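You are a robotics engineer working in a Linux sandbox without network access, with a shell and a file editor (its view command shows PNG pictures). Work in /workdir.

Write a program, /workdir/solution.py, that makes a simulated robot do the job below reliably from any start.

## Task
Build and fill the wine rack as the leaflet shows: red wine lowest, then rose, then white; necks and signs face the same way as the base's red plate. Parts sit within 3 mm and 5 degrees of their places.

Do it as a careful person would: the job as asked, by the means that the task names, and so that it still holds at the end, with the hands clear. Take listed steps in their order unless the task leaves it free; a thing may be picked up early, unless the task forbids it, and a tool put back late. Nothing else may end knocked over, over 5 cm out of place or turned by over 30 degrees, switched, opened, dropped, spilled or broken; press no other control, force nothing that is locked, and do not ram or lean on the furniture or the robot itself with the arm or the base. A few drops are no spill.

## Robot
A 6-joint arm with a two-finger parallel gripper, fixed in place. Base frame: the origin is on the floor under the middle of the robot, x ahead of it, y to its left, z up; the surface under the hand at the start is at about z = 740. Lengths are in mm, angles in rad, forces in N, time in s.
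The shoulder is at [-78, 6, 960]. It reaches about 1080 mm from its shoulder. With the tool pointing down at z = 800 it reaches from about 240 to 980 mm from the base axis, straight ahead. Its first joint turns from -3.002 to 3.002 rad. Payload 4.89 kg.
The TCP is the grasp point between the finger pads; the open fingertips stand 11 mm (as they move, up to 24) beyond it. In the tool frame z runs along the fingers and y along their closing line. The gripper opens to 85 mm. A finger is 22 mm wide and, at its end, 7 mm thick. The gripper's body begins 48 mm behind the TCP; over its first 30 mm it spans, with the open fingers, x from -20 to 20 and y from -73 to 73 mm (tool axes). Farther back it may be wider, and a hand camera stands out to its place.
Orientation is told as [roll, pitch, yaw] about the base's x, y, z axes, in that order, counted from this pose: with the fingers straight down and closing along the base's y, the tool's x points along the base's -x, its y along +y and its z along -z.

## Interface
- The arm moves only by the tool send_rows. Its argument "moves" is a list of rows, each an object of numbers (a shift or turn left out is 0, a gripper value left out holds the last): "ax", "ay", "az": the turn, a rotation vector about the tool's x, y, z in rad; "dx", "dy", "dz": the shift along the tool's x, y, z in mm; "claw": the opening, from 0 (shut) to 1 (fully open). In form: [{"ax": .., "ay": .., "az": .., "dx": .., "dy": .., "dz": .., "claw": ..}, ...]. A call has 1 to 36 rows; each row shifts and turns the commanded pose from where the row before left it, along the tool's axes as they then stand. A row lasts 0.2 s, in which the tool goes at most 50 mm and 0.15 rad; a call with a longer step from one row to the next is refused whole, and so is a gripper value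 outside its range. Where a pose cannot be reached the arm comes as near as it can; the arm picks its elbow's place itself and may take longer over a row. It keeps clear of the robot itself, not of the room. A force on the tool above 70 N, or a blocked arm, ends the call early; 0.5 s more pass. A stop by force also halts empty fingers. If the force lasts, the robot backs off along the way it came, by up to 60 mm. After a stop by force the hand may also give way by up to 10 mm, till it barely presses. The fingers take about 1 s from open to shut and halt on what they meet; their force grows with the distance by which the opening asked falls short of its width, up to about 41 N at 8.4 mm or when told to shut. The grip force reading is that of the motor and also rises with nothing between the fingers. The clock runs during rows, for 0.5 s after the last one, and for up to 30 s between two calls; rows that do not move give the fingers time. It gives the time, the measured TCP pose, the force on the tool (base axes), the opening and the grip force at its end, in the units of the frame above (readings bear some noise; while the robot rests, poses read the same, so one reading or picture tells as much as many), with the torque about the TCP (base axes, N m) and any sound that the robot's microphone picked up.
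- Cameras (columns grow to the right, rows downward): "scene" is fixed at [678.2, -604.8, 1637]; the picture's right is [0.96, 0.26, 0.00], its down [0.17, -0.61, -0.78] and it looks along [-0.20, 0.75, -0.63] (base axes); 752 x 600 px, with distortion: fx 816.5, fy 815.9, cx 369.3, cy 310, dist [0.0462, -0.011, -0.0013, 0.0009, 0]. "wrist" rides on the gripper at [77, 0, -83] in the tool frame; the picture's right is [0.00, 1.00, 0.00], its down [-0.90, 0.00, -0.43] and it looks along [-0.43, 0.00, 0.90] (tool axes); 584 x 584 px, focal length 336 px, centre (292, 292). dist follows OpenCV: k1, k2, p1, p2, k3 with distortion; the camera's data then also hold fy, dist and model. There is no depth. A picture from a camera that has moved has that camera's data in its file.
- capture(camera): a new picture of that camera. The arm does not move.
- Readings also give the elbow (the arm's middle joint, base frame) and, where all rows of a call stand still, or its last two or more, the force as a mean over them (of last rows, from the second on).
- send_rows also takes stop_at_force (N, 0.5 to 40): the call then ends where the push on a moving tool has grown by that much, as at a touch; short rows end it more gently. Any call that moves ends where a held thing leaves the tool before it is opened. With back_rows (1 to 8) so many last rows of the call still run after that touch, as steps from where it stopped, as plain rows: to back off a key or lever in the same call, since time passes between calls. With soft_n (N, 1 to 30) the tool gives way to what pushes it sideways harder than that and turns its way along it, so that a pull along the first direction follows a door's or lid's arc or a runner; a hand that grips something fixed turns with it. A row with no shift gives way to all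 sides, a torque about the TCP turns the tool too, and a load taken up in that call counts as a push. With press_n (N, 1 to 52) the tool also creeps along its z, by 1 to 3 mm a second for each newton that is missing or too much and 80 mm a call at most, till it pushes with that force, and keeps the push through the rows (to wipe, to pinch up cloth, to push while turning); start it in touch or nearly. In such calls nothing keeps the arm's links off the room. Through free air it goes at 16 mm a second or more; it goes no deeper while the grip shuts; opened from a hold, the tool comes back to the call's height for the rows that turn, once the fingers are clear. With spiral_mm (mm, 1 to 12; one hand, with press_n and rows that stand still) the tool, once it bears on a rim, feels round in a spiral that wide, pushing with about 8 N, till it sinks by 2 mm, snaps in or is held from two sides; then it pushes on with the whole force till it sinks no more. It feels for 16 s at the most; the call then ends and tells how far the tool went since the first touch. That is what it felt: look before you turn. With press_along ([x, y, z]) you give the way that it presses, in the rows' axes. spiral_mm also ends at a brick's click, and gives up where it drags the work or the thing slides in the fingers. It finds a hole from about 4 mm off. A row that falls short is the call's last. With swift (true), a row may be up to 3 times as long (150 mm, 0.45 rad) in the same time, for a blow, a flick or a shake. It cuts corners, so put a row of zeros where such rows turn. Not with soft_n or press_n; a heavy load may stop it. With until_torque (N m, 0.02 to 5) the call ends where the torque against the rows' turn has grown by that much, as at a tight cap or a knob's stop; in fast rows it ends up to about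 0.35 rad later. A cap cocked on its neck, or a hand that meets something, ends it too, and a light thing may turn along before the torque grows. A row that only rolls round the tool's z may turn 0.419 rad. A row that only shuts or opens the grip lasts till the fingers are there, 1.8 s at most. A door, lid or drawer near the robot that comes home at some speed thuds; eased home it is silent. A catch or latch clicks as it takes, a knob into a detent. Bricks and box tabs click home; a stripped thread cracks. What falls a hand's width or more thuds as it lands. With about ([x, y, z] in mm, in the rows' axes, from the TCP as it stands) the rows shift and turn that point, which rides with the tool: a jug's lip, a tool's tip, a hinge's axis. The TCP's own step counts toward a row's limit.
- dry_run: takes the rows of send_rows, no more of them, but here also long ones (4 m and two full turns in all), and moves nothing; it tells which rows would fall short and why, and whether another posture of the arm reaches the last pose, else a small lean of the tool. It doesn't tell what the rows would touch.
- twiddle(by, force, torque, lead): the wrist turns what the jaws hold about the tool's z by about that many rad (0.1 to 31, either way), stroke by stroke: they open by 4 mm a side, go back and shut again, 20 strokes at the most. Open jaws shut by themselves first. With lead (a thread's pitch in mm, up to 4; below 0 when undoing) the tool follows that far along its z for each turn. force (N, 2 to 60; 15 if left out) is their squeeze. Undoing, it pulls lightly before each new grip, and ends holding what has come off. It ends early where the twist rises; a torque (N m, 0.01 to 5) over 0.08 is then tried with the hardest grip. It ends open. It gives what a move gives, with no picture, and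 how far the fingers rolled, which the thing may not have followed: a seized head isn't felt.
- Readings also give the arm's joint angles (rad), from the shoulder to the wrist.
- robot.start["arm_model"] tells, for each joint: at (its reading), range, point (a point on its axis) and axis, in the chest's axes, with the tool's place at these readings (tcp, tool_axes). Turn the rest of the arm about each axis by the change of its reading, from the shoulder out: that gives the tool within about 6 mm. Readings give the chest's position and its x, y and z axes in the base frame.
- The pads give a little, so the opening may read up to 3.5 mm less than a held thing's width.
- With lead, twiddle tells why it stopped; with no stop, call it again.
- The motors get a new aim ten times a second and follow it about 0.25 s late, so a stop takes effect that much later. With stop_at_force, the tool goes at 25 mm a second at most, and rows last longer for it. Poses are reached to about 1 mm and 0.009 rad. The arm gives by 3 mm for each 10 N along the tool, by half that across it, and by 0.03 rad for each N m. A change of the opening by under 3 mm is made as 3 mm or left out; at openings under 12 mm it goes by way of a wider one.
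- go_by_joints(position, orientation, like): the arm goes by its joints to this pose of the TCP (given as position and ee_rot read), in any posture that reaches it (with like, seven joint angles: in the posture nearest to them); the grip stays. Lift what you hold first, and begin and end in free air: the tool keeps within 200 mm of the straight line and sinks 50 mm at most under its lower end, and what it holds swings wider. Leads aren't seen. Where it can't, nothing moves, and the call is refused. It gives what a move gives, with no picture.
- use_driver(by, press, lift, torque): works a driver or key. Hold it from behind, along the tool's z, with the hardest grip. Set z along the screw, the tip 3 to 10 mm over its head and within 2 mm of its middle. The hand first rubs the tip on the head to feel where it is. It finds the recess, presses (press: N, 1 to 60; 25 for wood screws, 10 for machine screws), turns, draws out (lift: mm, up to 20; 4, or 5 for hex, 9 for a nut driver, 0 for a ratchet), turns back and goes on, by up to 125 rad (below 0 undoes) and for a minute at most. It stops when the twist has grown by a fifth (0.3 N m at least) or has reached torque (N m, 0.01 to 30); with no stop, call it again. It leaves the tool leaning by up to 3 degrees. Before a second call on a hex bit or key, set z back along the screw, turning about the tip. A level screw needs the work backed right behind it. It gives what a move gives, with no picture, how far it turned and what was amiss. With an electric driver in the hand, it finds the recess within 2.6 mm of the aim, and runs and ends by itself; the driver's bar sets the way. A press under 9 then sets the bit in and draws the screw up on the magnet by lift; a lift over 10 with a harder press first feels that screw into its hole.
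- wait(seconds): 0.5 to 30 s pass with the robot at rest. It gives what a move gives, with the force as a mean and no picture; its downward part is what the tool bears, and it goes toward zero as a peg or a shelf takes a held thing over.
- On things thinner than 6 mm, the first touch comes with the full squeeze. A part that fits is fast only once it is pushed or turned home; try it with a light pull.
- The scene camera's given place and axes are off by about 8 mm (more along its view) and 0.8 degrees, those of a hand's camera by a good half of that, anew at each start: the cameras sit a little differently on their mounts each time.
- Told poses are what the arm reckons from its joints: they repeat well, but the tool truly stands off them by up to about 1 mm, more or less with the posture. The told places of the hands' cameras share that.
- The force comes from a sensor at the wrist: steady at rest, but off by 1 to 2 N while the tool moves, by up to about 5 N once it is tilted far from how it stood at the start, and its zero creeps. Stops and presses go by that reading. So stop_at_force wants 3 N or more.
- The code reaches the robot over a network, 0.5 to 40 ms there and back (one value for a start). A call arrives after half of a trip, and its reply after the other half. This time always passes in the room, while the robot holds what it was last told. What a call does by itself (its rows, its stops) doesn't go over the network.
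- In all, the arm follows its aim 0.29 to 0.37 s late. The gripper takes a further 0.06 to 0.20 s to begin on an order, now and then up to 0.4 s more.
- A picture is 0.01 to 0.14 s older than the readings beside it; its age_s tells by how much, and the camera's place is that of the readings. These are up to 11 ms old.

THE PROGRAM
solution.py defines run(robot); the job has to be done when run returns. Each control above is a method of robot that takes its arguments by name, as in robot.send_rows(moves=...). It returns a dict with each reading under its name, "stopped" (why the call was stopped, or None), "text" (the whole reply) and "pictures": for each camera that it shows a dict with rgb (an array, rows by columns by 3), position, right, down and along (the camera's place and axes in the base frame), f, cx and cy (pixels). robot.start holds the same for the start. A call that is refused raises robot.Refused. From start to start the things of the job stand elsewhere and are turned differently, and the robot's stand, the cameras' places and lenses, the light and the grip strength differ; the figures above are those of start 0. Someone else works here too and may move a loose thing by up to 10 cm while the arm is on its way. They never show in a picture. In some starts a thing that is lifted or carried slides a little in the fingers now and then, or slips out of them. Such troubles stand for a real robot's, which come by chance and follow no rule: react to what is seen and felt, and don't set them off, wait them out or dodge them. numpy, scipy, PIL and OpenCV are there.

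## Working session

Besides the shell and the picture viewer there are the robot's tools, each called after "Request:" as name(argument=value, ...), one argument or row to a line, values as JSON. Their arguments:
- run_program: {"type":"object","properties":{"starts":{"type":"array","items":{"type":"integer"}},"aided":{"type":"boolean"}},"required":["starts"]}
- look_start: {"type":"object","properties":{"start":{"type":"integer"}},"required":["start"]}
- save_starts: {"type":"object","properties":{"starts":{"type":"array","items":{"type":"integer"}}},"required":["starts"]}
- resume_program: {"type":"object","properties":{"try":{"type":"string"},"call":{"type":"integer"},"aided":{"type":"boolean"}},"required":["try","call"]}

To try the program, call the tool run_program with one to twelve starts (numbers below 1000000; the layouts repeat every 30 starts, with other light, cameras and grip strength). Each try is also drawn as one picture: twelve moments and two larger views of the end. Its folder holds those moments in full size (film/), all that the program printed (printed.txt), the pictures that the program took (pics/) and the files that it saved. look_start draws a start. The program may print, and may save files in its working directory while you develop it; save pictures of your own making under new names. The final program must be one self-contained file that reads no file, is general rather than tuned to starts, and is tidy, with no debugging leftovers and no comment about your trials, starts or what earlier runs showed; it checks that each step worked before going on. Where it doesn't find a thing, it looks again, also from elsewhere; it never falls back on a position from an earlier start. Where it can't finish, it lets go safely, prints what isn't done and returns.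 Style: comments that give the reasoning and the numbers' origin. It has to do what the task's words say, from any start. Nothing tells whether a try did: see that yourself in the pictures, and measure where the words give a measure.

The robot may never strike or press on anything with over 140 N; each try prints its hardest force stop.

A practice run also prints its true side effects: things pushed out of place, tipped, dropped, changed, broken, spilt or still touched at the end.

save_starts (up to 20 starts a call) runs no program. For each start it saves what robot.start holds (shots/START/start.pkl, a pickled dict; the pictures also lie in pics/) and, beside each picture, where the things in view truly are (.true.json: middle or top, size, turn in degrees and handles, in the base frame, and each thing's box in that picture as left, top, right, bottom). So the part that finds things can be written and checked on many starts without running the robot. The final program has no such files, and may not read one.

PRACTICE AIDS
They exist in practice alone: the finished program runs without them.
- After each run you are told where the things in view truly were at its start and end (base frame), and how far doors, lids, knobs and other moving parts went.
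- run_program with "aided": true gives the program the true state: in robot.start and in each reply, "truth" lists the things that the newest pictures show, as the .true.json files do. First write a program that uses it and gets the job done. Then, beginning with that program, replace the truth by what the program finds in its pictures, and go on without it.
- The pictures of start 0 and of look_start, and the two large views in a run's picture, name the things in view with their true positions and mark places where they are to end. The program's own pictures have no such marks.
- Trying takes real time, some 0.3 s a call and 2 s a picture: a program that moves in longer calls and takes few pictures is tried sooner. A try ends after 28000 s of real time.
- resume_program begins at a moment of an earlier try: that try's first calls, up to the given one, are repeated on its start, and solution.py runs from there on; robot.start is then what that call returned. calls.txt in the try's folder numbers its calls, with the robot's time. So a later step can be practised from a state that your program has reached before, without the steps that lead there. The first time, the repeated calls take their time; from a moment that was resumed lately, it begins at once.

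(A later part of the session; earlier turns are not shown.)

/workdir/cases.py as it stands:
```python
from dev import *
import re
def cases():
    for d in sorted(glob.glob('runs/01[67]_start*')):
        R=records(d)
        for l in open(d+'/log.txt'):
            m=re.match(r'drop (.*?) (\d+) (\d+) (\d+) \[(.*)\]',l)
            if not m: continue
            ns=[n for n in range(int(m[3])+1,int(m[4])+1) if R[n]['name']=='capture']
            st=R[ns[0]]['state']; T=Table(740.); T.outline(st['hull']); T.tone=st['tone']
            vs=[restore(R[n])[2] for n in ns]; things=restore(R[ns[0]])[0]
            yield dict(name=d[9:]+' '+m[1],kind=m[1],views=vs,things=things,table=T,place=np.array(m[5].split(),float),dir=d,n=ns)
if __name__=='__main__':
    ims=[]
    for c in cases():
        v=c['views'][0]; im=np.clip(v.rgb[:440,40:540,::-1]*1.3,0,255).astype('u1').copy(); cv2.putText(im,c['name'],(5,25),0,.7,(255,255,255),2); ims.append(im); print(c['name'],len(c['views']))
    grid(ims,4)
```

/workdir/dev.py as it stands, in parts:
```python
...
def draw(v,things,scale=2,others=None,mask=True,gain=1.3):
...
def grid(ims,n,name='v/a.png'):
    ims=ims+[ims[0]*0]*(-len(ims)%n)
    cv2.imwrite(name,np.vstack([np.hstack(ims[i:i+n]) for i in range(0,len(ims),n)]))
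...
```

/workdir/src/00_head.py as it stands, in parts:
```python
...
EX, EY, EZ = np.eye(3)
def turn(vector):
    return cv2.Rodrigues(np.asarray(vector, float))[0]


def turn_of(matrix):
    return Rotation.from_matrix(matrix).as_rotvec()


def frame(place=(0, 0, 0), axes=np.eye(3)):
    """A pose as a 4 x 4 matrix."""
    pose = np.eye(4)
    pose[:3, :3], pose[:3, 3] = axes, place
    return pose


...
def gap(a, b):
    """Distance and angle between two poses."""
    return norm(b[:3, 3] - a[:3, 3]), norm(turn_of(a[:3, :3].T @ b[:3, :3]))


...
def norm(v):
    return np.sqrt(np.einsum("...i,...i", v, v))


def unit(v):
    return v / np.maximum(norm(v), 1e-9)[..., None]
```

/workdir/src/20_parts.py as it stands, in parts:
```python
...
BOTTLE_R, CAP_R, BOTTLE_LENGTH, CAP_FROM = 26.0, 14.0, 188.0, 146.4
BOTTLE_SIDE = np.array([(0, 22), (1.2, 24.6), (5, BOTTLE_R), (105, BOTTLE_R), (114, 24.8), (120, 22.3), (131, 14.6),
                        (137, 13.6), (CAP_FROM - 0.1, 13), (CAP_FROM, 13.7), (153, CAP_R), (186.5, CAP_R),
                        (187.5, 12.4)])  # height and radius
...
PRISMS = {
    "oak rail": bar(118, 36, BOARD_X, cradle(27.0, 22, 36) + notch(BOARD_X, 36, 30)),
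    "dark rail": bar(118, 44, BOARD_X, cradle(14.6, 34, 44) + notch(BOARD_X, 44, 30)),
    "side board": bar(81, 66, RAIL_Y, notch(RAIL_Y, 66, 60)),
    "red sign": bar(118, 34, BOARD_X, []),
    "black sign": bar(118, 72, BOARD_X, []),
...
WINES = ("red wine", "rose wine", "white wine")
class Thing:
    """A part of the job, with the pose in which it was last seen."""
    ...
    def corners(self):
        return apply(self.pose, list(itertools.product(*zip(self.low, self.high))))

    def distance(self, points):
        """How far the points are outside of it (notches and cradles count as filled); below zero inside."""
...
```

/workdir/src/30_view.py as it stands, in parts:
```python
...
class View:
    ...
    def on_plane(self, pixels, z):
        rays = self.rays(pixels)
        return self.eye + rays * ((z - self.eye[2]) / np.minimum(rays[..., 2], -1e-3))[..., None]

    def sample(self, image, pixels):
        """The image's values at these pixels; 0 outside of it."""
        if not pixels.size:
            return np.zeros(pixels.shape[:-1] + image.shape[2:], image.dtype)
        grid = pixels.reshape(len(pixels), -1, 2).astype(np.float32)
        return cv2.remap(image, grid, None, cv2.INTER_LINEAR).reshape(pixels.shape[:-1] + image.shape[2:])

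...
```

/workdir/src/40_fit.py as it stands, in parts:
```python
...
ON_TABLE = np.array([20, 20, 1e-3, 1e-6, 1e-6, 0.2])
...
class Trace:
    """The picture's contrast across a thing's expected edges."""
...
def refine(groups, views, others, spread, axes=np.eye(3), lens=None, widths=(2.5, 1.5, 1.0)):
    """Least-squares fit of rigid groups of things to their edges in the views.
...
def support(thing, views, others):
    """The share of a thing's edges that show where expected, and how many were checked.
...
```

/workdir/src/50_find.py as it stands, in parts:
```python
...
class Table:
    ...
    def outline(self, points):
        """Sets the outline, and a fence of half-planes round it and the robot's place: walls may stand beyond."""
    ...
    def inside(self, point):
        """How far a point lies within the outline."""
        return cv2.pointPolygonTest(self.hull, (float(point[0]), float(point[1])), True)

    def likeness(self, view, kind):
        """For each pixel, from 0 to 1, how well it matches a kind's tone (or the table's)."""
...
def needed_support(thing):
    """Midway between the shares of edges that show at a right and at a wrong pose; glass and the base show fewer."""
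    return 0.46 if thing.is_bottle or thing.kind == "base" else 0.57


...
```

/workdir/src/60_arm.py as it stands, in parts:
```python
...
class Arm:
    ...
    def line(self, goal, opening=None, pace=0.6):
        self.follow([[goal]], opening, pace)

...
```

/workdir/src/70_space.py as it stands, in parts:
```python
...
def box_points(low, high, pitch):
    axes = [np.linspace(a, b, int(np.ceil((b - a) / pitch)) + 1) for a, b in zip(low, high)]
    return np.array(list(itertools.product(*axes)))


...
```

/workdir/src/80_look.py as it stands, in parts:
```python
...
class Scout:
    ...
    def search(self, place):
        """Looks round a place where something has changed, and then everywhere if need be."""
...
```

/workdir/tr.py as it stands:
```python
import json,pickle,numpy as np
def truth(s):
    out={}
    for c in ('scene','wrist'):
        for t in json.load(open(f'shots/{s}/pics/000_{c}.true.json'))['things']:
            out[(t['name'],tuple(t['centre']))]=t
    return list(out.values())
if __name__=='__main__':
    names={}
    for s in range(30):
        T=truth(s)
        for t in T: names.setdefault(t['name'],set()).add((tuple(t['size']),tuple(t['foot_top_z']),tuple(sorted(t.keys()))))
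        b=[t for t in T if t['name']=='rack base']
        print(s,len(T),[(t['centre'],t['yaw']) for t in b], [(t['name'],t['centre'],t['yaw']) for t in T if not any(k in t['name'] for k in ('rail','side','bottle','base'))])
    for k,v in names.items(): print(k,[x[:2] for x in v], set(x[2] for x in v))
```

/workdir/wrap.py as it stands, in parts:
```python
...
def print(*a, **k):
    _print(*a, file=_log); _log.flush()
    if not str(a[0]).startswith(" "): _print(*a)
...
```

View /workdir/v/a.png

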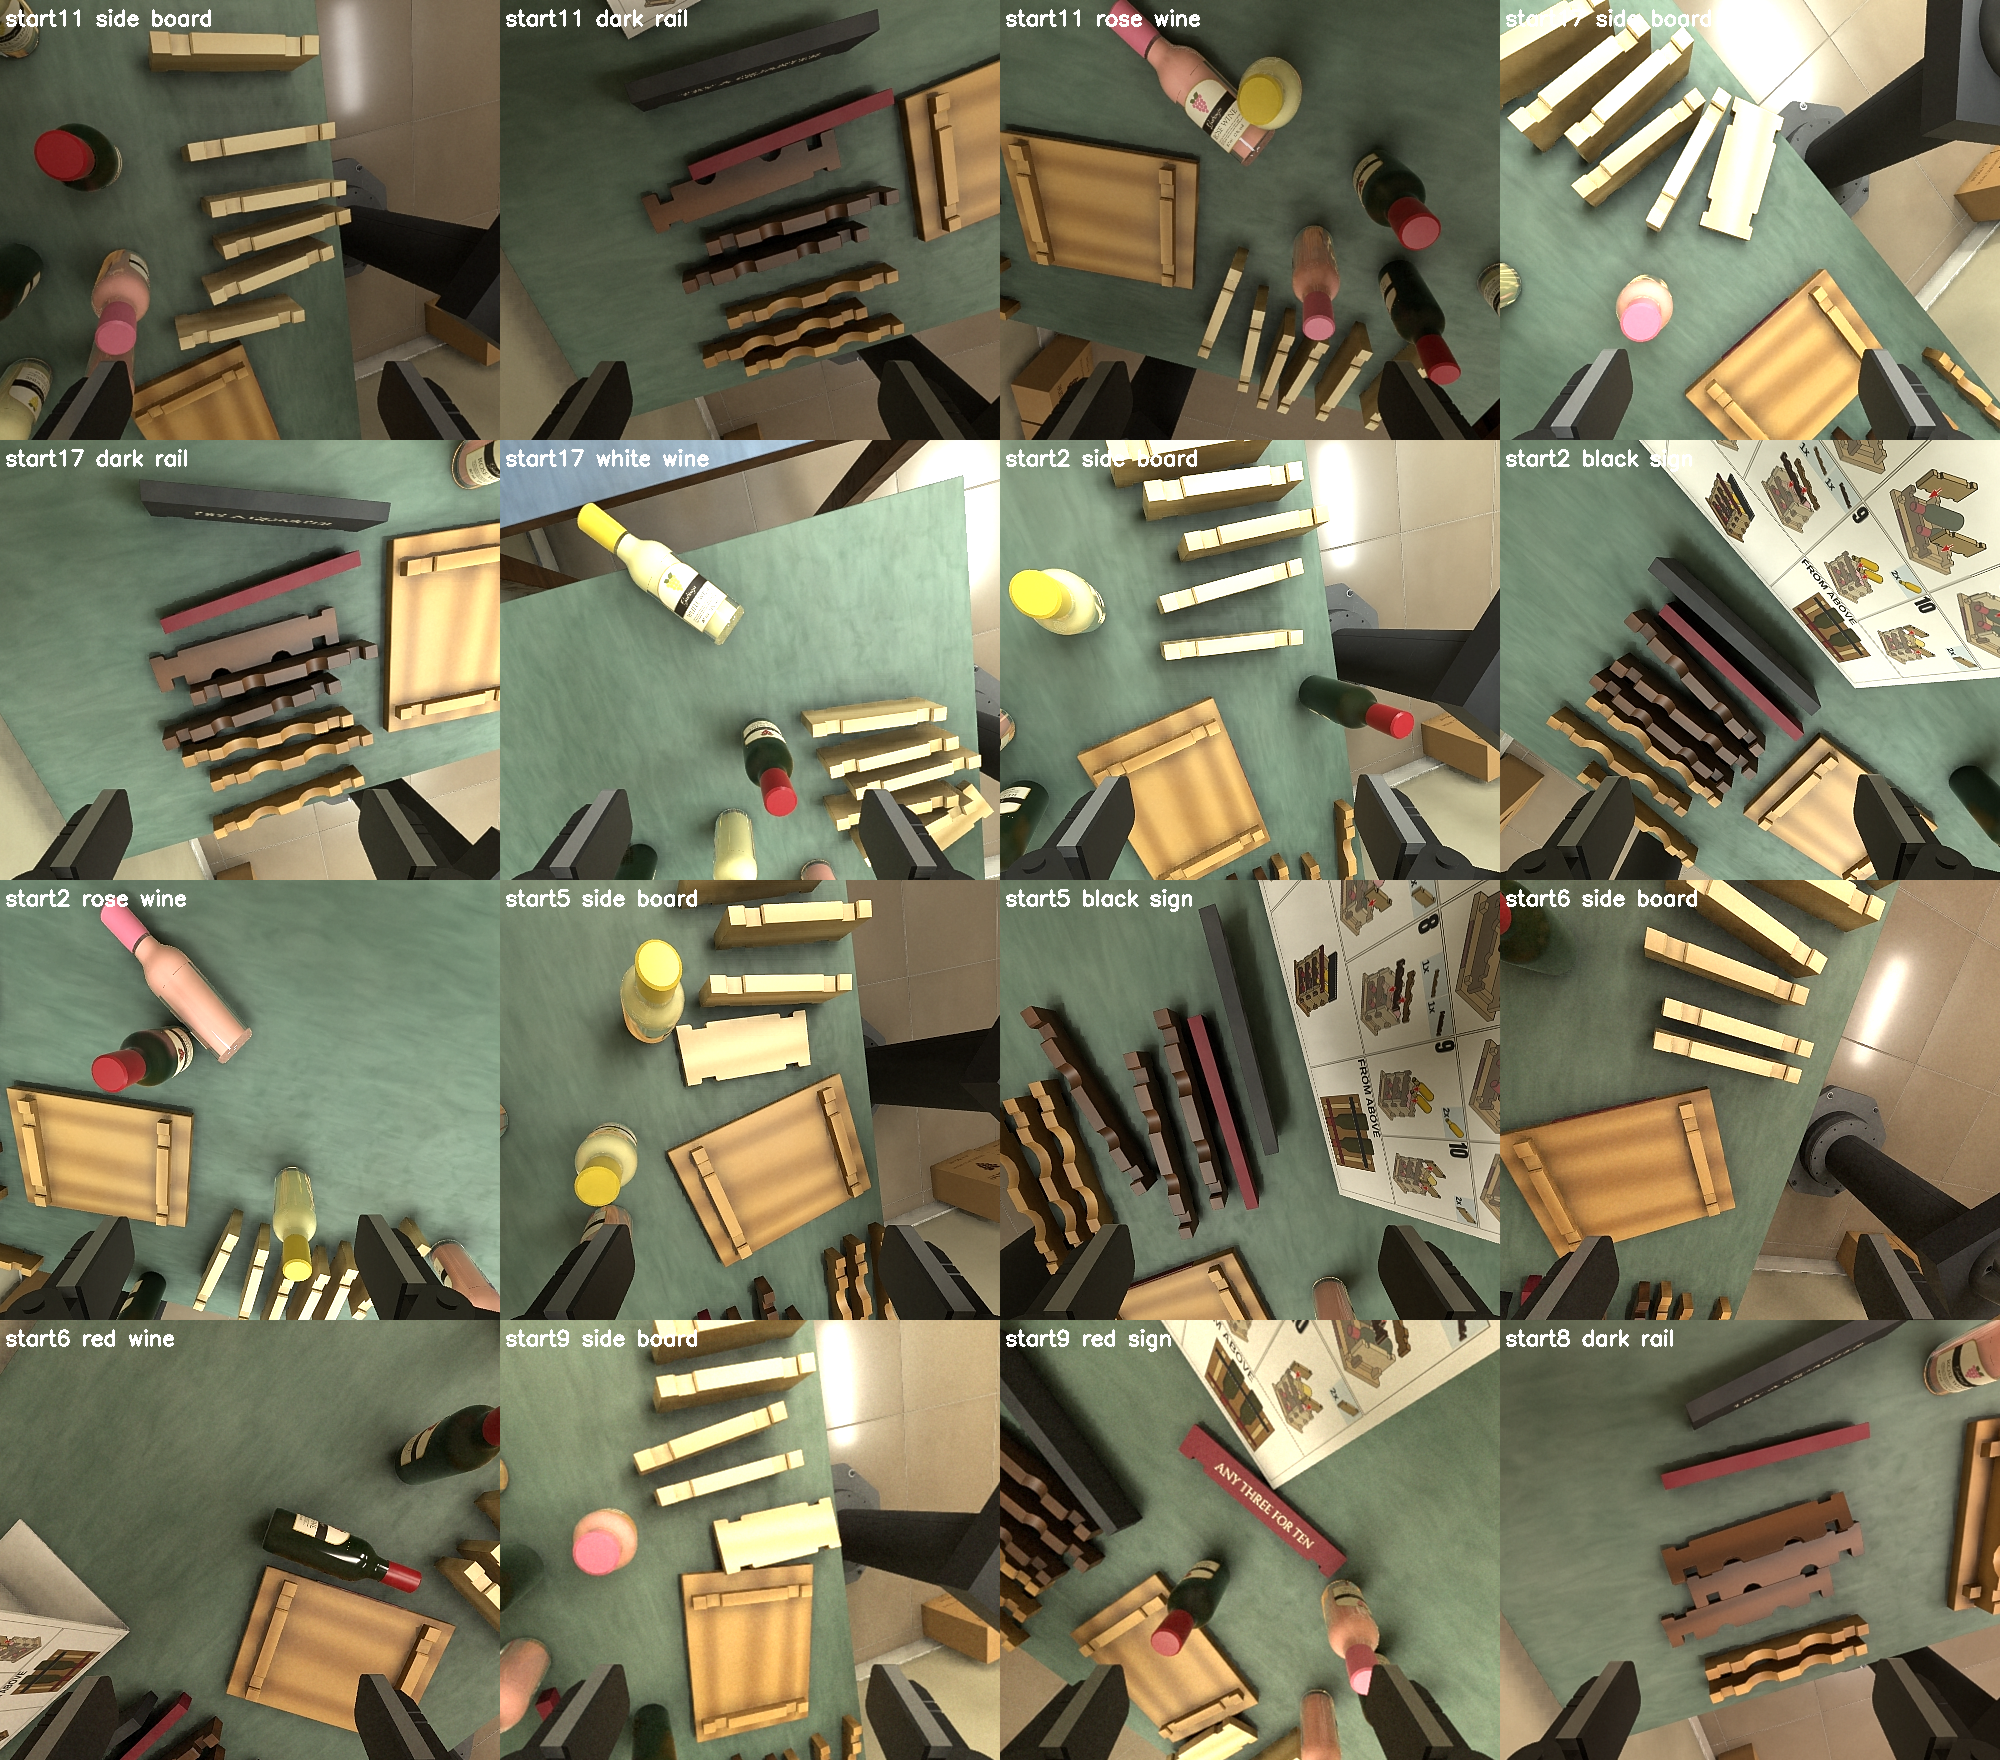

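```bash
cd /workdir && cp -r src src_v1 && cat > src/55_hunt.py <<'EOF'
# ---------------------------------------------------------------- finding what has fallen

FREE = np.array([10, 10, 10, 0.1, 0.1, 0.1])  # the spread for a thing that may lean on others
# The hunt's stages: poses kept, rounds, the size of a random step in mm, and the pictures' blur in pixels.
STAGES = [(160, 5, 14.0, 5.0), (60, 7, 8.0, 3.0), (24, 9, 4.0, 1.5), (10, 10, 2.0, 0.7)]


@functools.lru_cache(maxsize=None)
def wire_model(kind):
    """A part about its middle: points on its edges, each with a direction and the normals of
    its two faces; which of those edges are creases; and points inside of it."""
    thing = Thing(kind, np.eye(4))
    if thing.is_bottle:  # twelve facets round the axis
        profile = BOTTLE_SIDE[[0, 2, 3, 5, 6, 10, 11]]
        out = [np.array([np.cos(a), np.sin(a), 0]) for a in np.radians(np.arange(0, 390, 15))]
        edges = [(r * out[k] + z * EZ, s * out[k] + w * EZ, out[k - 1], out[k + 1])
                 for k in range(1, 25, 2) for (z, r), (w, s) in zip(profile, profile[1:])]
        edges += [(r * out[k - 1] + z * EZ, r * out[k + 1] + z * EZ, out[k], face)
                  for k in range(1, 25, 2) for z, r, face in ((1, 24, -EZ), (187, CAP_R, EZ))]
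        edges = np.array(edges)
    else:
        edges = PRISMS[kind][0].edges
    length = np.cumsum(norm(edges[:, 1] - edges[:, 0]))
    marks = np.arange(0, length[-1], 11.0)
    index = np.searchsorted(length, marks)
    a, b, first, second = edges[index].transpose(1, 0, 2)
    middle = (thing.low + thing.high) / 2
    points = b - unit(b - a) * (length[index] - marks)[:, None] - middle
    inner = box_points(thing.low + 4, thing.high - 4, 22)
    inner = inner[thing.distance(inner) < -1] if not thing.is_bottle else np.array(
        [(x * r, y * r, z) for z, r in ((8, 21), (40, 21), (70, 21), (100, 21), (155, 9), (180, 9))
         for x, y in ((1, 0), (0, 1), (-1, 0), (0, -1))])
    parts = (points, unit(b - a), first, second, inner - middle)
    return [part.astype(np.float32) for part in parts] + [np.sum(first * second, 1) < 0.8]


class Clues:
    """What a view shows that the known things do not account for."""

    def __init__(self, view, table, known, kind):
        self.view = view
        across, down = [cv2.Sobel(view.smooth, -1, *way, ksize=1) / 2 for way in ((1, 0), (0, 1))]
        xx, yy, xy = np.sum(across * across, 2), np.sum(down * down, 2), np.sum(across * down, 2)
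        # Edges as vectors of twice their angle, which can be blurred; their contrast levels off as in Trace.
        edges = np.dstack([xx - yy, 2 * xy]) / (xx + yy + (2.5 + 0.05 * norm(view.smooth)) ** 2)[..., None]
        covered, told, top = np.zeros((3,) + view.free.shape, np.uint8)
        for thing in known:
            pixels = view.pixels(thing.outline(view.eye, 8 / view.f)[0])
            pixels = pixels[pixels[:, 0] > -1e4].round().astype(np.int32)
            if len(pixels):
                cv2.fillConvexPoly(told if thing.kind == "leaflet" else covered, cv2.convexHull(pixels), 1)
            for x, y in Trace(view, thing, known, 1).pixels:
                cv2.circle(told, (round(x), round(y)), 2, 1, -1)
        covered = cv2.dilate(covered | told, np.ones((3, 3)))
        ground = view.on_plane(np.dstack(np.indices(top.shape)[::-1])[::4, ::4], table.z)[..., :2]
        on_table = np.array([table.inside(p) > 0 for p in ground[::2, ::2].reshape(-1, 2)], np.uint8)
        on_table = cv2.resize(on_table.reshape(ground[::2, ::2].shape[:2]), top.shape[::-1])
        bare = table.likeness(view, "table")
        like = table.likeness(view, "cap" if kind in WINES else kind)
        solid = np.where(covered, 0.2 * like, 0.5 * like + 0.5 * (1 - bare) * on_table) - 1.5 * bare
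        self.seeds = np.argwhere((cv2.blur(solid * view.free, (5, 5)) + 0.3 * norm(edges) * (1 - told) * like) > 0.4)[:, ::-1]
        self.maps = np.dstack([edges * (1 - told)[..., None], 1 - covered, solid]).astype(np.float32) * view.free[..., None]

    def blur(self, width):
        self.blurred = cv2.GaussianBlur(self.maps, (0, 0), width)
        self.blurred[..., :2] *= np.hypot(1, width / 1.5)  # an edge keeps its height as it widens

    def score(self, axes, middles, model):
        """How well each of many poses accounts for the clues."""
        points, along, first, second, inner, crease = model
        view = self.view
        pose = view.pose.astype(np.float32)
        eye = np.einsum("nji,nj->ni", axes, pose[:3, 3] - middles)
        facing = [eye @ normal.T > np.sum(normal * points, 1) for normal in (first, second)]
        shown = (facing[0] ^ facing[1]) | (facing[0] & crease)
        into, origin = pose[:3, :3].T @ axes, ((middles - pose[:3, 3]) @ pose[:3, :3])[..., None]
        local, way = into @ np.vstack([points, inner]).T + origin, into @ along.T
        flat = local[:, :2] / np.maximum(local[:, 2:], 50)
        values = view.sample(self.blurred, flat.transpose(0, 2, 1) * view.f + view.centre.astype(np.float32))
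        x, y = (way[:, :2] - flat[..., :len(points)] * way[:, 2:]).transpose(1, 0, 2)
        edge = values[:, :len(points)]
        match = ((y * y - x * x) * edge[..., 0] - 2 * x * y * edge[..., 1]) / (x * x + y * y + 0.1)
        # An edge that is missing counts against a pose only where nothing known could hide it.
        return np.sum(shown * (match * (0.6 + 0.4 * edge[..., 2]) - 0.2 * edge[..., 2]), 1) / 60 + values[:, len(points):, 3].mean(1)


def settled(axes, middles, kind, table):
    """Keeps poses out of the table; returns their middles and how high they float."""
    lowest = (axes[:, 2] @ wire_model(kind)[0].T).min(1) + middles[:, 2] - table.z
    return middles - np.minimum(lowest, 0)[:, None] * EZ.astype(np.float32), np.maximum(lowest, 0)


def first_poses(clues, kind, table, random, count=5000):
    """Random poses over the unexplained patches; most lie flat, or lean on a long edge."""
    spots = np.vstack([c.view.on_plane(c.seeds, table.z + 20) for c in clues])
    spots = spots[random.integers(len(spots), size=count)]
    quarter = random.choice([0, 1, 1, 1, -1, -1, -1, 2], count) * np.pi / 2
    roll = np.where(random.random(count) < 0.55, quarter, random.uniform(-np.pi, np.pi, count))
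    pitch = random.normal(0, 0.2, count) * (random.random(count) < 0.3)
    axes = Rotation.from_euler("xyz", np.c_[roll, pitch, random.uniform(-np.pi, np.pi, count)]).as_matrix()
    middles = spots + axes[:, :, 0] * random.uniform(-80, 80, (count, 1))
    middles[:, 2] = table.z - 200
    axes = axes @ turn(EY * np.pi / 2) if kind in WINES else axes
    middles = settled(axes, middles, kind, table)[0]
    middles[:, 2] += random.uniform(0, 45, count) * (random.random(count) < 0.15)
    return axes.astype(np.float32), middles.astype(np.float32)


def hunt(table, views, kind, known, random):
    """The likeliest poses of a part that may lie or lean in any way, by random trials that are bred on."""
    clues = [Clues(view, table, known, kind) for view in views]
    if sum(len(c.seeds) for c in clues) < 100:
        return []
    model, size = wire_model(kind), Thing(kind, np.eye(4))
    half = (size.high - size.low) / 2
    # A step turns the part so that its farthest edge moves about as far as a shift would take it.
    scale = np.r_[np.sqrt(half / 40), 1 / np.sqrt(half @ half - half ** 2)]
    if size.is_bottle:
        scale[5] = 0

    def rate(axes, middles):
        middles, height = settled(axes, middles, kind, table)
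        return middles, sum(c.score(axes, middles, model) for c in clues) - 0.004 * len(clues) * np.sqrt(10 * height)

    axes, middles = first_poses(clues, kind, table, random)
    for keep, rounds, step, blur in STAGES:
        for c in clues:
            c.blur(blur)
        middles, scores = rate(axes, middles)
        picked = []
        for k in np.argsort(-scores):  # the best, but not twice the same
            if len(picked) < keep and not any(
                    (norm(middles[picked] - middles[k]) < step) & (np.einsum("nij,ij->n", axes[picked], axes[k]) > 2.9)):
                picked.append(k)
        axes, middles, scores = axes[picked], middles[picked], scores[picked]
        for _ in range(rounds):
            steps = random.normal(0, step, (len(picked), 14, 6)) * scale * (random.random((len(picked), 14, 6)) < 0.45)
            steps[:, 0, 3:], steps[:, 1, 3:] = np.pi * EX, np.pi * EY  # turned over, a part looks much the same
            steps[:, :2, :3] = 0
            new_axes = axes[:, None] @ Rotation.from_rotvec(steps[..., 3:].reshape(-1, 3)).as_matrix().reshape(-1, 14, 3, 3)
            new_middles = middles[:, None] + np.einsum("nij,nkj->nki", axes, steps[..., :3])
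            new_axes = new_axes.reshape(-1, 3, 3).astype(np.float32)
            new_middles, new_scores = rate(new_axes, new_middles.reshape(-1, 3).astype(np.float32))
            best = new_scores.reshape(-1, 14).argmax(1) + 14 * np.arange(len(picked))
            better = new_scores[best] > scores
            for old, new in ((axes, new_axes), (middles, new_middles), (scores, new_scores)):
                old[better] = new[best[better]]
    centre = frame(-(size.low + size.high) / 2)
    return [(scores[k], Thing(kind, frame(middles[k], turn(turn_of(axes[k]))) @ centre)) for k in np.argsort(-scores)]


EOF
cat > h1.py <<'EOF'
from cases import *
def prep(c):
    """drop the things that are gone, as register would"""
    known=list(c['things']); gone=[c['kind']]
    for t in list(known):
        if t.kind=='leaflet' or norm(t.middle[:2]-c['place'][:2])>260: continue
        s,n=support(t,c['views'],known)
        if n>60 and s<.6:
            P=t.pose; refine([[t]],c['views'],known,ON_TABLE,widths=(4,2.5,1.5,1)); s2=support(t,c['views'],known)[0]
            print('   ',t.kind,round(s,2),round(s2,2),np.round(gap(P,t.pose),2))
            if s2<needed_support(t): known.remove(t); gone.append(t.kind)
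    return known,gone
if __name__=='__main__':
    ims=[]; rnd=np.random.default_rng(int(sys.argv[1]))
    for c in cases():
        if len(sys.argv)>2 and not re.search(sys.argv[2],c['name']): continue
        known,gone=prep(c); new=[]
        for kind in gone:
            t0=time.time(); H=hunt(c['table'],c['views'],kind,known,rnd); t1=time.time(); out=[]
            for sc,t in H[:4]:
                P=t.pose; refine([[t]],c['views'],known+[t],FREE,widths=(3,2,1.2,1)); out.append((support(t,c['views'],known+[t])[0],sc,t,gap(P,t.pose)[0]))
            if not out: print(c['name'],'none'); continue
            s,sc,t,_=max(out,key=lambda o:o[0]); known.append(t); new.append(t)
            print(c['name'],'|',kind,' '.join(f'{o[1]:.1f}/{o[0]:.2f}' for o in out),t.middle.round(),t.pose[2,:3].round(2),f'low {t.corners()[:,2].min()-740:.1f} {t1-t0:.1f}s',flush=True)
        im=draw(c['views'][0],new,1,known,False)[:440,40:540].copy(); cv2.putText(im,c['name'],(5,25),0,.7,(255,255,255),2); ims.append(im)
    grid(ims,4)
EOF
python h1.py 0
```

```text
start11 side board | side board 5.8/0.95 5.8/0.94 5.8/0.93 5.7/0.93 [547. 138. 773.] [-0. -0.  1.] low 0.2 1.8s
    red sign 0.46 0.88 [2.99 0.04]
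start11 dark rail | dark rail 4.8/0.92 4.2/0.92 4.0/0.85 3.9/0.91 [216. 739. 747.] [ 0.   -1.    0.02] low -1.2 1.8s
    white wine 0.31 0.87 [5.11 0.  ]
start11 rose wine | rose wine 4.3/0.88 4.3/0.87 4.3/0.87 4.3/0.88 [627. 533. 765.] [-1.    0.    0.01] low -1.2 2.2s
    side board 0.23 0.42 [1.56 0.01]
start17 side board | side board 7.0/0.96 6.7/0.96 6.2/0.95 6.2/0.95 [445. 205. 748.] [-0. -1.  0.] low -0.2 1.8s
start17 side board | side board 6.0/0.95 5.9/0.95 5.9/0.96 5.7/0.96 [516. 209. 773.] [-0. -0. -1.] low -0.1 1.7s
    dark rail 0.47 0.96 [1.96 0.  ]
start17 dark rail | dark rail 5.8/0.95 5.6/0.95 5.4/0.95 5.2/0.96 [212. 709. 748.] [ 0.   -1.   -0.01] low -0.9 2.0s
start17 white wine | white wine 4.0/0.87 4.0/0.87 4.0/0.86 3.9/0.87 [954.  95. 766.] [-0.04 -1.    0.  ] low -1.5 2.1s
start2 side board | side board 6.3/0.97 6.2/0.97 6.2/0.97 6.1/0.97 [525. 233. 773.] [-0.  0. -1.] low -0.4 1.7s
start2 black sign | black sign 6.4/0.96 6.4/0.98 6.1/0.98 6.0/0.98 [323. 738. 777.] [ 0. -0.  1.] low 0.2 1.8s
    base 0.59 0.85 [1.35 0.  ]
start2 rose wine | rose wine 4.2/0.83 4.2/0.83 4.2/0.82 4.2/0.82 [698. 573. 766.] [-0.96  0.27  0.  ] low -6.3 2.1s
start5 side board | side board 7.2/0.97 6.6/0.98 6.4/0.98 6.4/0.98 [497. 288. 748.] [-0.   -1.   -0.01] low -0.6 1.7s
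start5 black sign | black sign 6.8/0.97 6.8/0.97 6.7/0.97 6.7/0.99 [256. 801. 777.] [ 0. -0.  1.] low 0.6 1.8s
    side board 0.54 0.83 [1.26 0.01]
start6 side board | side board 6.0/0.96 5.9/0.96 5.9/0.96 5.6/0.97 [671. 291. 773.] [-0.  0.  1.] low -0.0 1.7s
start6 red wine | red wine 4.6/0.76 4.6/0.76 4.4/0.76 4.4/0.77 [734. 477. 766.] [-1.    0.02 -0.  ] low -0.9 2.1s
    side board 0.56 0.92 [1.71 0.03]
start9 side board | side board 7.2/0.98 7.2/0.98 7.2/0.98 6.9/0.98 [465. 213. 758.] [-0.02 -0.96 -0.27] low 0.1 1.7s
    rose wine 0.48 0.85 [1.89 0.01]
start9 red sign | red sign 7.1/0.99 7.0/0.99 7.0/0.99 6.9/0.99 [562. 613. 748.] [-0.01  1.   -0.01] low -0.7 1.5s
    dark rail 0.15 0.19 [2.54 0.01]
    dark rail 0.13 0.17 [1.72 0.01]
start8 dark rail | dark rail 5.6/0.94 5.5/0.94 5.3/0.93 5.0/0.74 [138. 677. 756.] [-0.    0.92  0.4 ] low -0.2 1.8s
start8 dark rail | dark rail 4.5/0.90 4.3/0.91 3.8/0.92 3.7/0.44 [121. 637. 748.] [-0.   -1.   -0.04] low -0.8 1.7s
start8 dark rail | dark rail 3.8/0.45 3.6/0.93 3.6/0.90 3.6/0.43 [ 54. 640. 748.] [0. 1. 0.] low -0.3 1.8s
```

```bash
cd /workdir && python - <<'EOF'
import glob,re,numpy as np
np.set_printoptions(precision=2,suppress=True,linewidth=200)
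rows={}
for f in glob.glob('runs/01[12]_start*/log.txt'):
    kind=None
    for l in open(f):
        m=re.match(r' == \d+ (.*?) (True|False)',l)
        if m: kind=m[1]
        m=re.match(r'   sits (\w+) \[(.*?)\] \[(.*?)\]',l)
        if m: rows.setdefault('bottle' if 'wine' in kind else kind,[]).append([m[1]=='True',*map(float,m[2].split()),*(1000*np.array(m[3].split(),float))])
for k,v in rows.items():
    v=np.array(v); print(k,len(v),'\n mean',v.mean(0),'\n std ',v.std(0),'\n max ',np.abs(v).max(0))
EOF
ls runs/012_start15 runs/012_start15/film | head -40; python -c "
from PIL import Image; print(Image.open('/workdir/runs/012_start15/film.png').size)"; ls start0 start0/pics; head -c 1500 start0/pics/000_scene.json
```

```text
oak rail 13 
 mean [ 1.    0.09  0.03 -0.19 -2.69  6.54  0.08] 
 std  [0.   0.24 0.1  0.28 3.27 7.38 1.  ] 
 max  [ 1.    0.72  0.22  0.53  8.   16.    2.  ]
dark rail 9 
 mean [ 1.    0.01 -0.13 -0.14 -1.33 -0.11  0.44] 
 std  [0.   0.26 0.12 0.27 4.92 1.52 2.01] 
 max  [ 1.    0.44  0.36  0.65 10.    3.    4.  ]
bottle 17 
 mean [  1.    -0.13   0.62  -1.9  -11.     0.    -0.76] 
 std  [0.   0.41 1.36 0.89 9.96 0.49 4.18] 
 max  [ 1.    0.73  3.09  3.06 33.    1.    7.  ]
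side board 16 
 mean [ 1.   -0.02  0.08 -0.    2.38 -1.19 -0.75] 
 std  [0.   0.08 0.25 0.24 2.18 1.51 2.46] 
 max  [1.   0.19 0.75 0.49 5.   5.   7.  ]
black sign 2 
 mean [ 1.   -0.08  0.05 -0.93  0.5  -1.    0.5 ] 
 std  [0.   0.61 0.03 0.21 0.5  0.   0.5 ] 
 max  [1.   0.7  0.08 1.15 1.   1.   1.  ]
red sign 2 
 mean [ 1.    0.39 -0.15 -0.81  1.   -1.   -2.  ] 
 std  [0.   0.07 0.13 0.18 0.   2.   0.  ] 
 max  [1.   0.46 0.28 1.   1.   3.   2.  ]
runs/012_start15:
calls.txt
film
film.png
log.txt
pics
printed.txt
rec.pkl
solution.py

runs/012_start15/film:
00_0s.png
01_21s.png
02_46s.png
03_115s.png
04_150s.png
05_198s.png
06_255s.png
07_316s.png
08_391s.png
09_546s.png
10_685s.png
11_816s.png
(1280, 1000)
start0:
pics

start0/pics:
000_scene.json
000_scene.png
000_wrist.json
000_wrist.png
{"position": [678.2, -604.8, 1637.0], "right": [0.965, 0.2622, 0.0], "down": [0.1655, -0.609, -0.7757], "along": [-0.2034, 0.7485, -0.6311], "f": 816.5, "cx": 369.3, "cy": 310.0, "fy": 815.9, "dist": [0.0462, -0.011, -0.0013, 0.0009, 0], "model": "radial", "age_s": 0.028}
```

View /workdir/runs/012_start15/film.png

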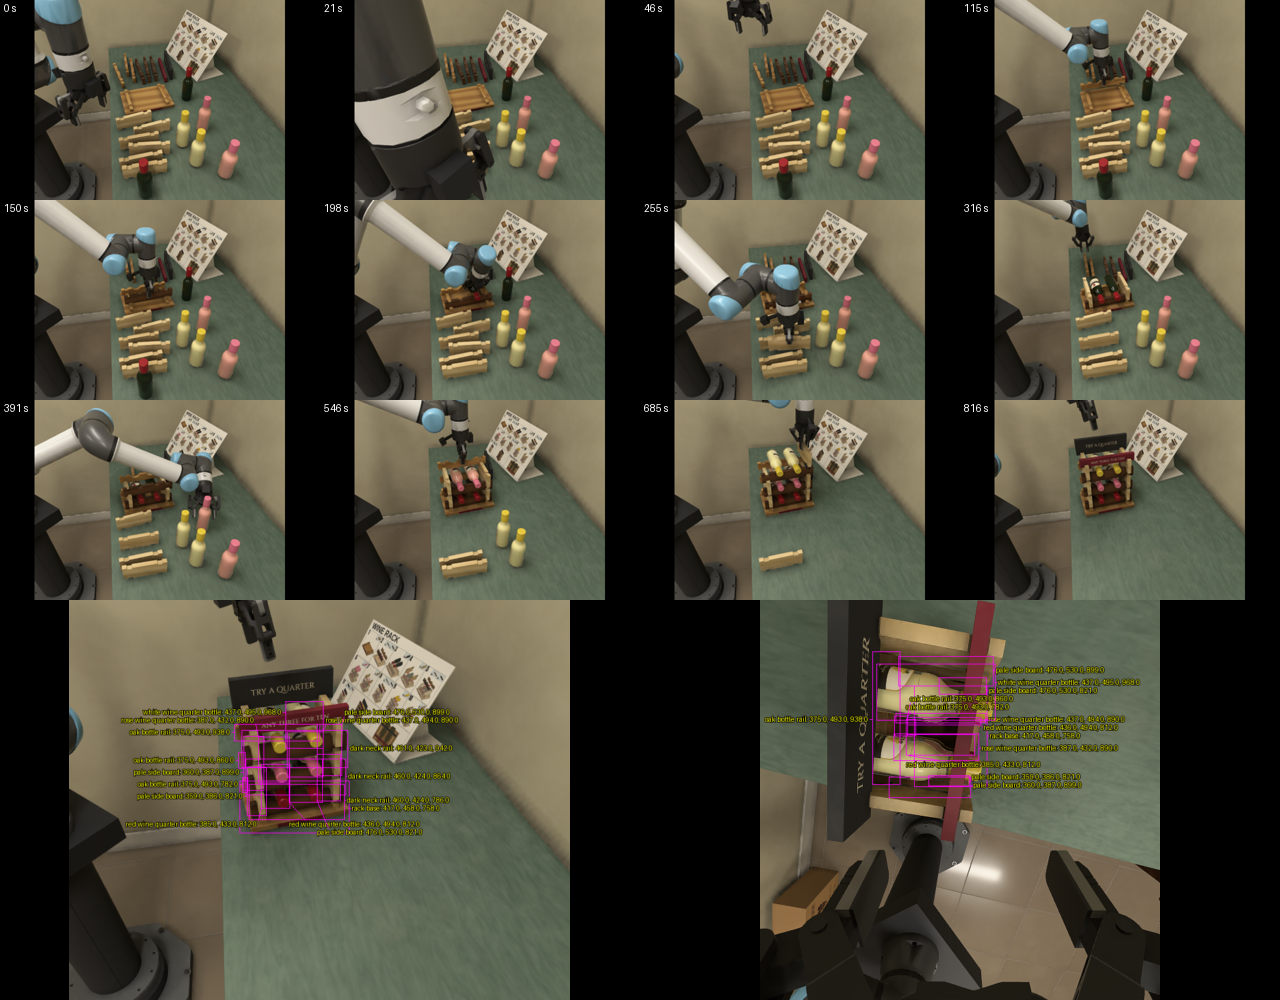

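```bash
cd /workdir && ls -la v | head -40; ls runs/004_start0/pics runs/005_start0/pics runs/006_start0/pics runs/002_start1/pics | grep -c png; grep -l -i "leaflet\|above" *.py | head -20
```

```text
total 27232
drwxr-xr-x  2 agent agent    4096 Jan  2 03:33 .
drwxr-xr-x 10 agent agent    4096 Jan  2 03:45 ..
-rw-r--r--  1 agent agent  106192 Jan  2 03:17 E.pkl
-rw-r--r--  1 agent agent 5492256 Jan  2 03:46 a.png
-rw-r--r--  1 agent agent  842599 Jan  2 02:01 b.png
-rw-r--r--  1 agent agent 3821075 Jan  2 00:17 m0.png
-rw-r--r--  1 agent agent 4000384 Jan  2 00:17 m1.png
-rw-r--r--  1 agent agent 3704622 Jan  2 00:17 m2.png
-rw-r--r--  1 agent agent 3779270 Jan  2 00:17 m3.png
-rw-r--r--  1 agent agent 3816840 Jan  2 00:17 m4.png
-rw-r--r--  1 agent agent     724 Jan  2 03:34 o1.txt
-rw-r--r--  1 agent agent     650 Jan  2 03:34 o2.txt
-rw-r--r--  1 agent agent 2296143 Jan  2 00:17 s0.png
35
c4.py
c7.py
c8.py
e2.py
h1.py
solution.py
t10.py
t7.py
x1.py
```

```bash
cd /workdir && ls runs/00[2-6]*/pics | tr '\n' ' '; python - <<'EOF'
from dev import *
import json
fs=sorted(glob.glob('runs/00[2-6]*/pics/*wrist.png')); ims=[]
for f in fs:
    im=cv2.resize(cv2.imread(f),(200,200),interpolation=cv2.INTER_AREA); cv2.putText(im,f[5:8]+' '+f.split('/')[-1][:3],(3,15),0,.5,(0,0,255),1); ims.append(im)
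grid(ims,8)
EOF
```

```text
runs/002_start1/pics: 000_scene.json 000_scene.png 000_wrist.json 000_wrist.png  runs/004_start0/pics: 000_scene.json 000_scene.png 000_wrist.json 000_wrist.png 007_wrist.json 007_wrist.png  runs/005_start0/pics: 000_scene.json 000_scene.png 000_wrist.json 000_wrist.png 007_wrist.json 007_wrist.png 010_wrist.json 010_wrist.png 014_wrist.json 014_wrist.png 017_wrist.json 017_wrist.png 021_wrist.json 021_wrist.png 024_wrist.json 024_wrist.png 027_wrist.json 027_wrist.png 031_wrist.json 031_wrist.png 034_wrist.json 034_wrist.png 037_wrist.json 037_wrist.png 043_wrist.json 043_wrist.png 046_wrist.json 046_wrist.png 050_wrist.json 050_wrist.png  runs/006_start0/pics: 000_scene.json 000_scene.png 000_wrist.json 000_wrist.png 004_wrist.json 004_wrist.png 008_wrist.json 008_wrist.png 011_wrist.json 011_wrist.png 015_wrist.json 015_wrist.png 018_wrist.json 018_wrist.png 022_wrist.json 022_wrist.png 025_wrist.json 025_wrist.png 029_wrist.json 029_wrist.png 032_wrist.json 032_wrist.png 036_wrist.json 036_wrist.png 041_wrist.json 041_wrist.png 044_wrist.json 044_wrist.png 049_wrist.json 049_wrist.png 
```

View /workdir/v/a.png

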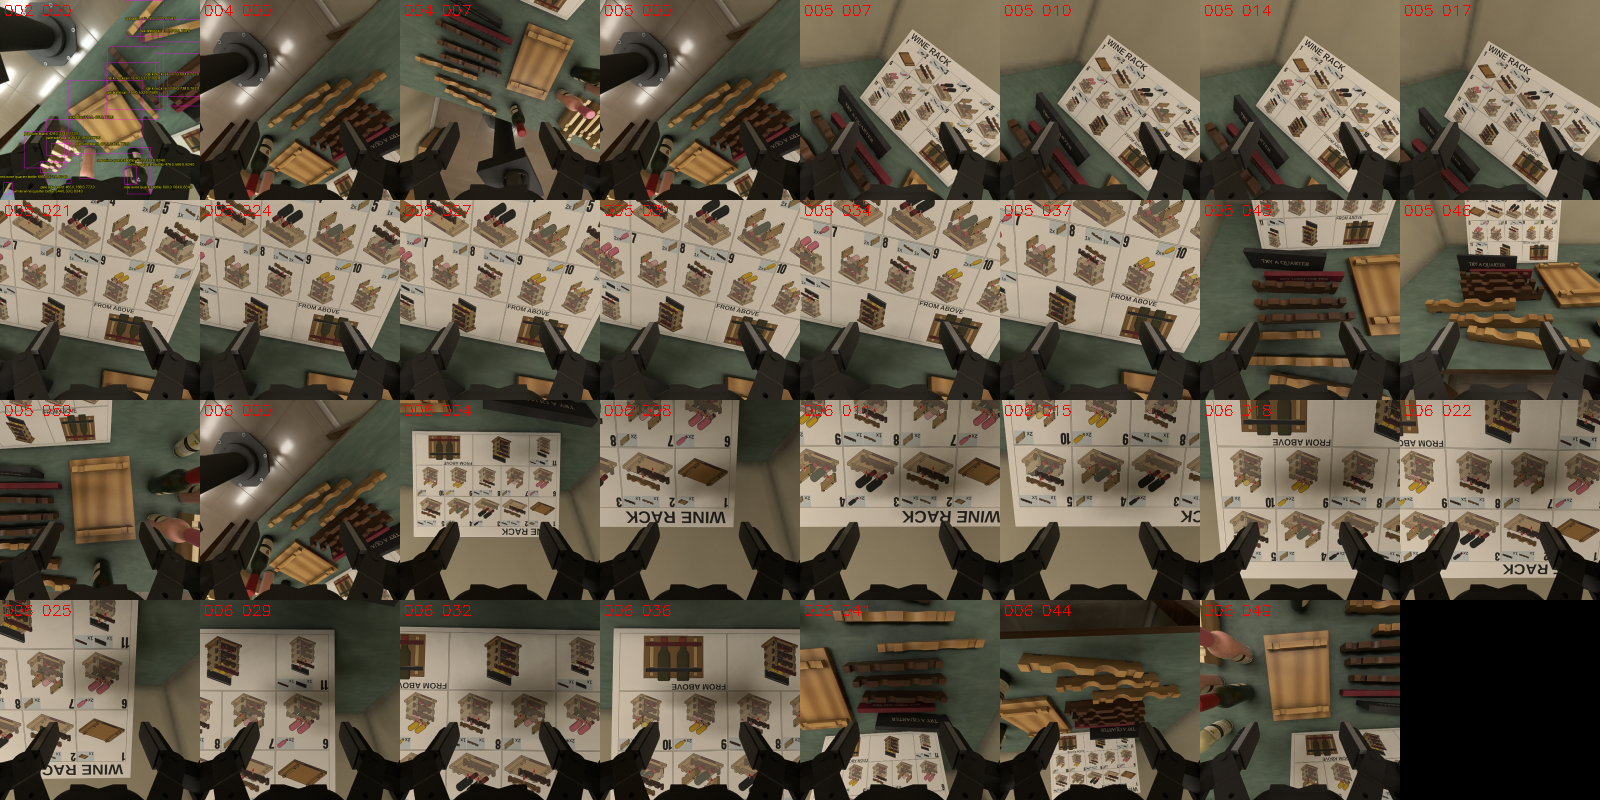

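```bash
cd /workdir && python - <<'EOF'
from dev import *
im=cv2.imread('runs/006_start0/pics/036_wrist.png')
c=im[90:260,110:320]; c=cv2.resize(np.clip(c*1.8,0,255).astype('u1'),None,fx=6,fy=6,interpolation=cv2.INTER_CUBIC)
for x in range(0,210,10): cv2.putText(c,str(110+x),(x*6,12),0,.4,(255,0,0),1); cv2.line(c,(x*6+3,14),(x*6+3,22),(255,0,0))
for y in range(0,170,10): cv2.putText(c,str(90+y),(0,y*6),0,.4,(255,0,0),1); cv2.line(c,(24,y*6+3),(34,y*6+3),(255,0,0))
cv2.imwrite('v/a.png',c)
EOF
```

```text
(no output)
```

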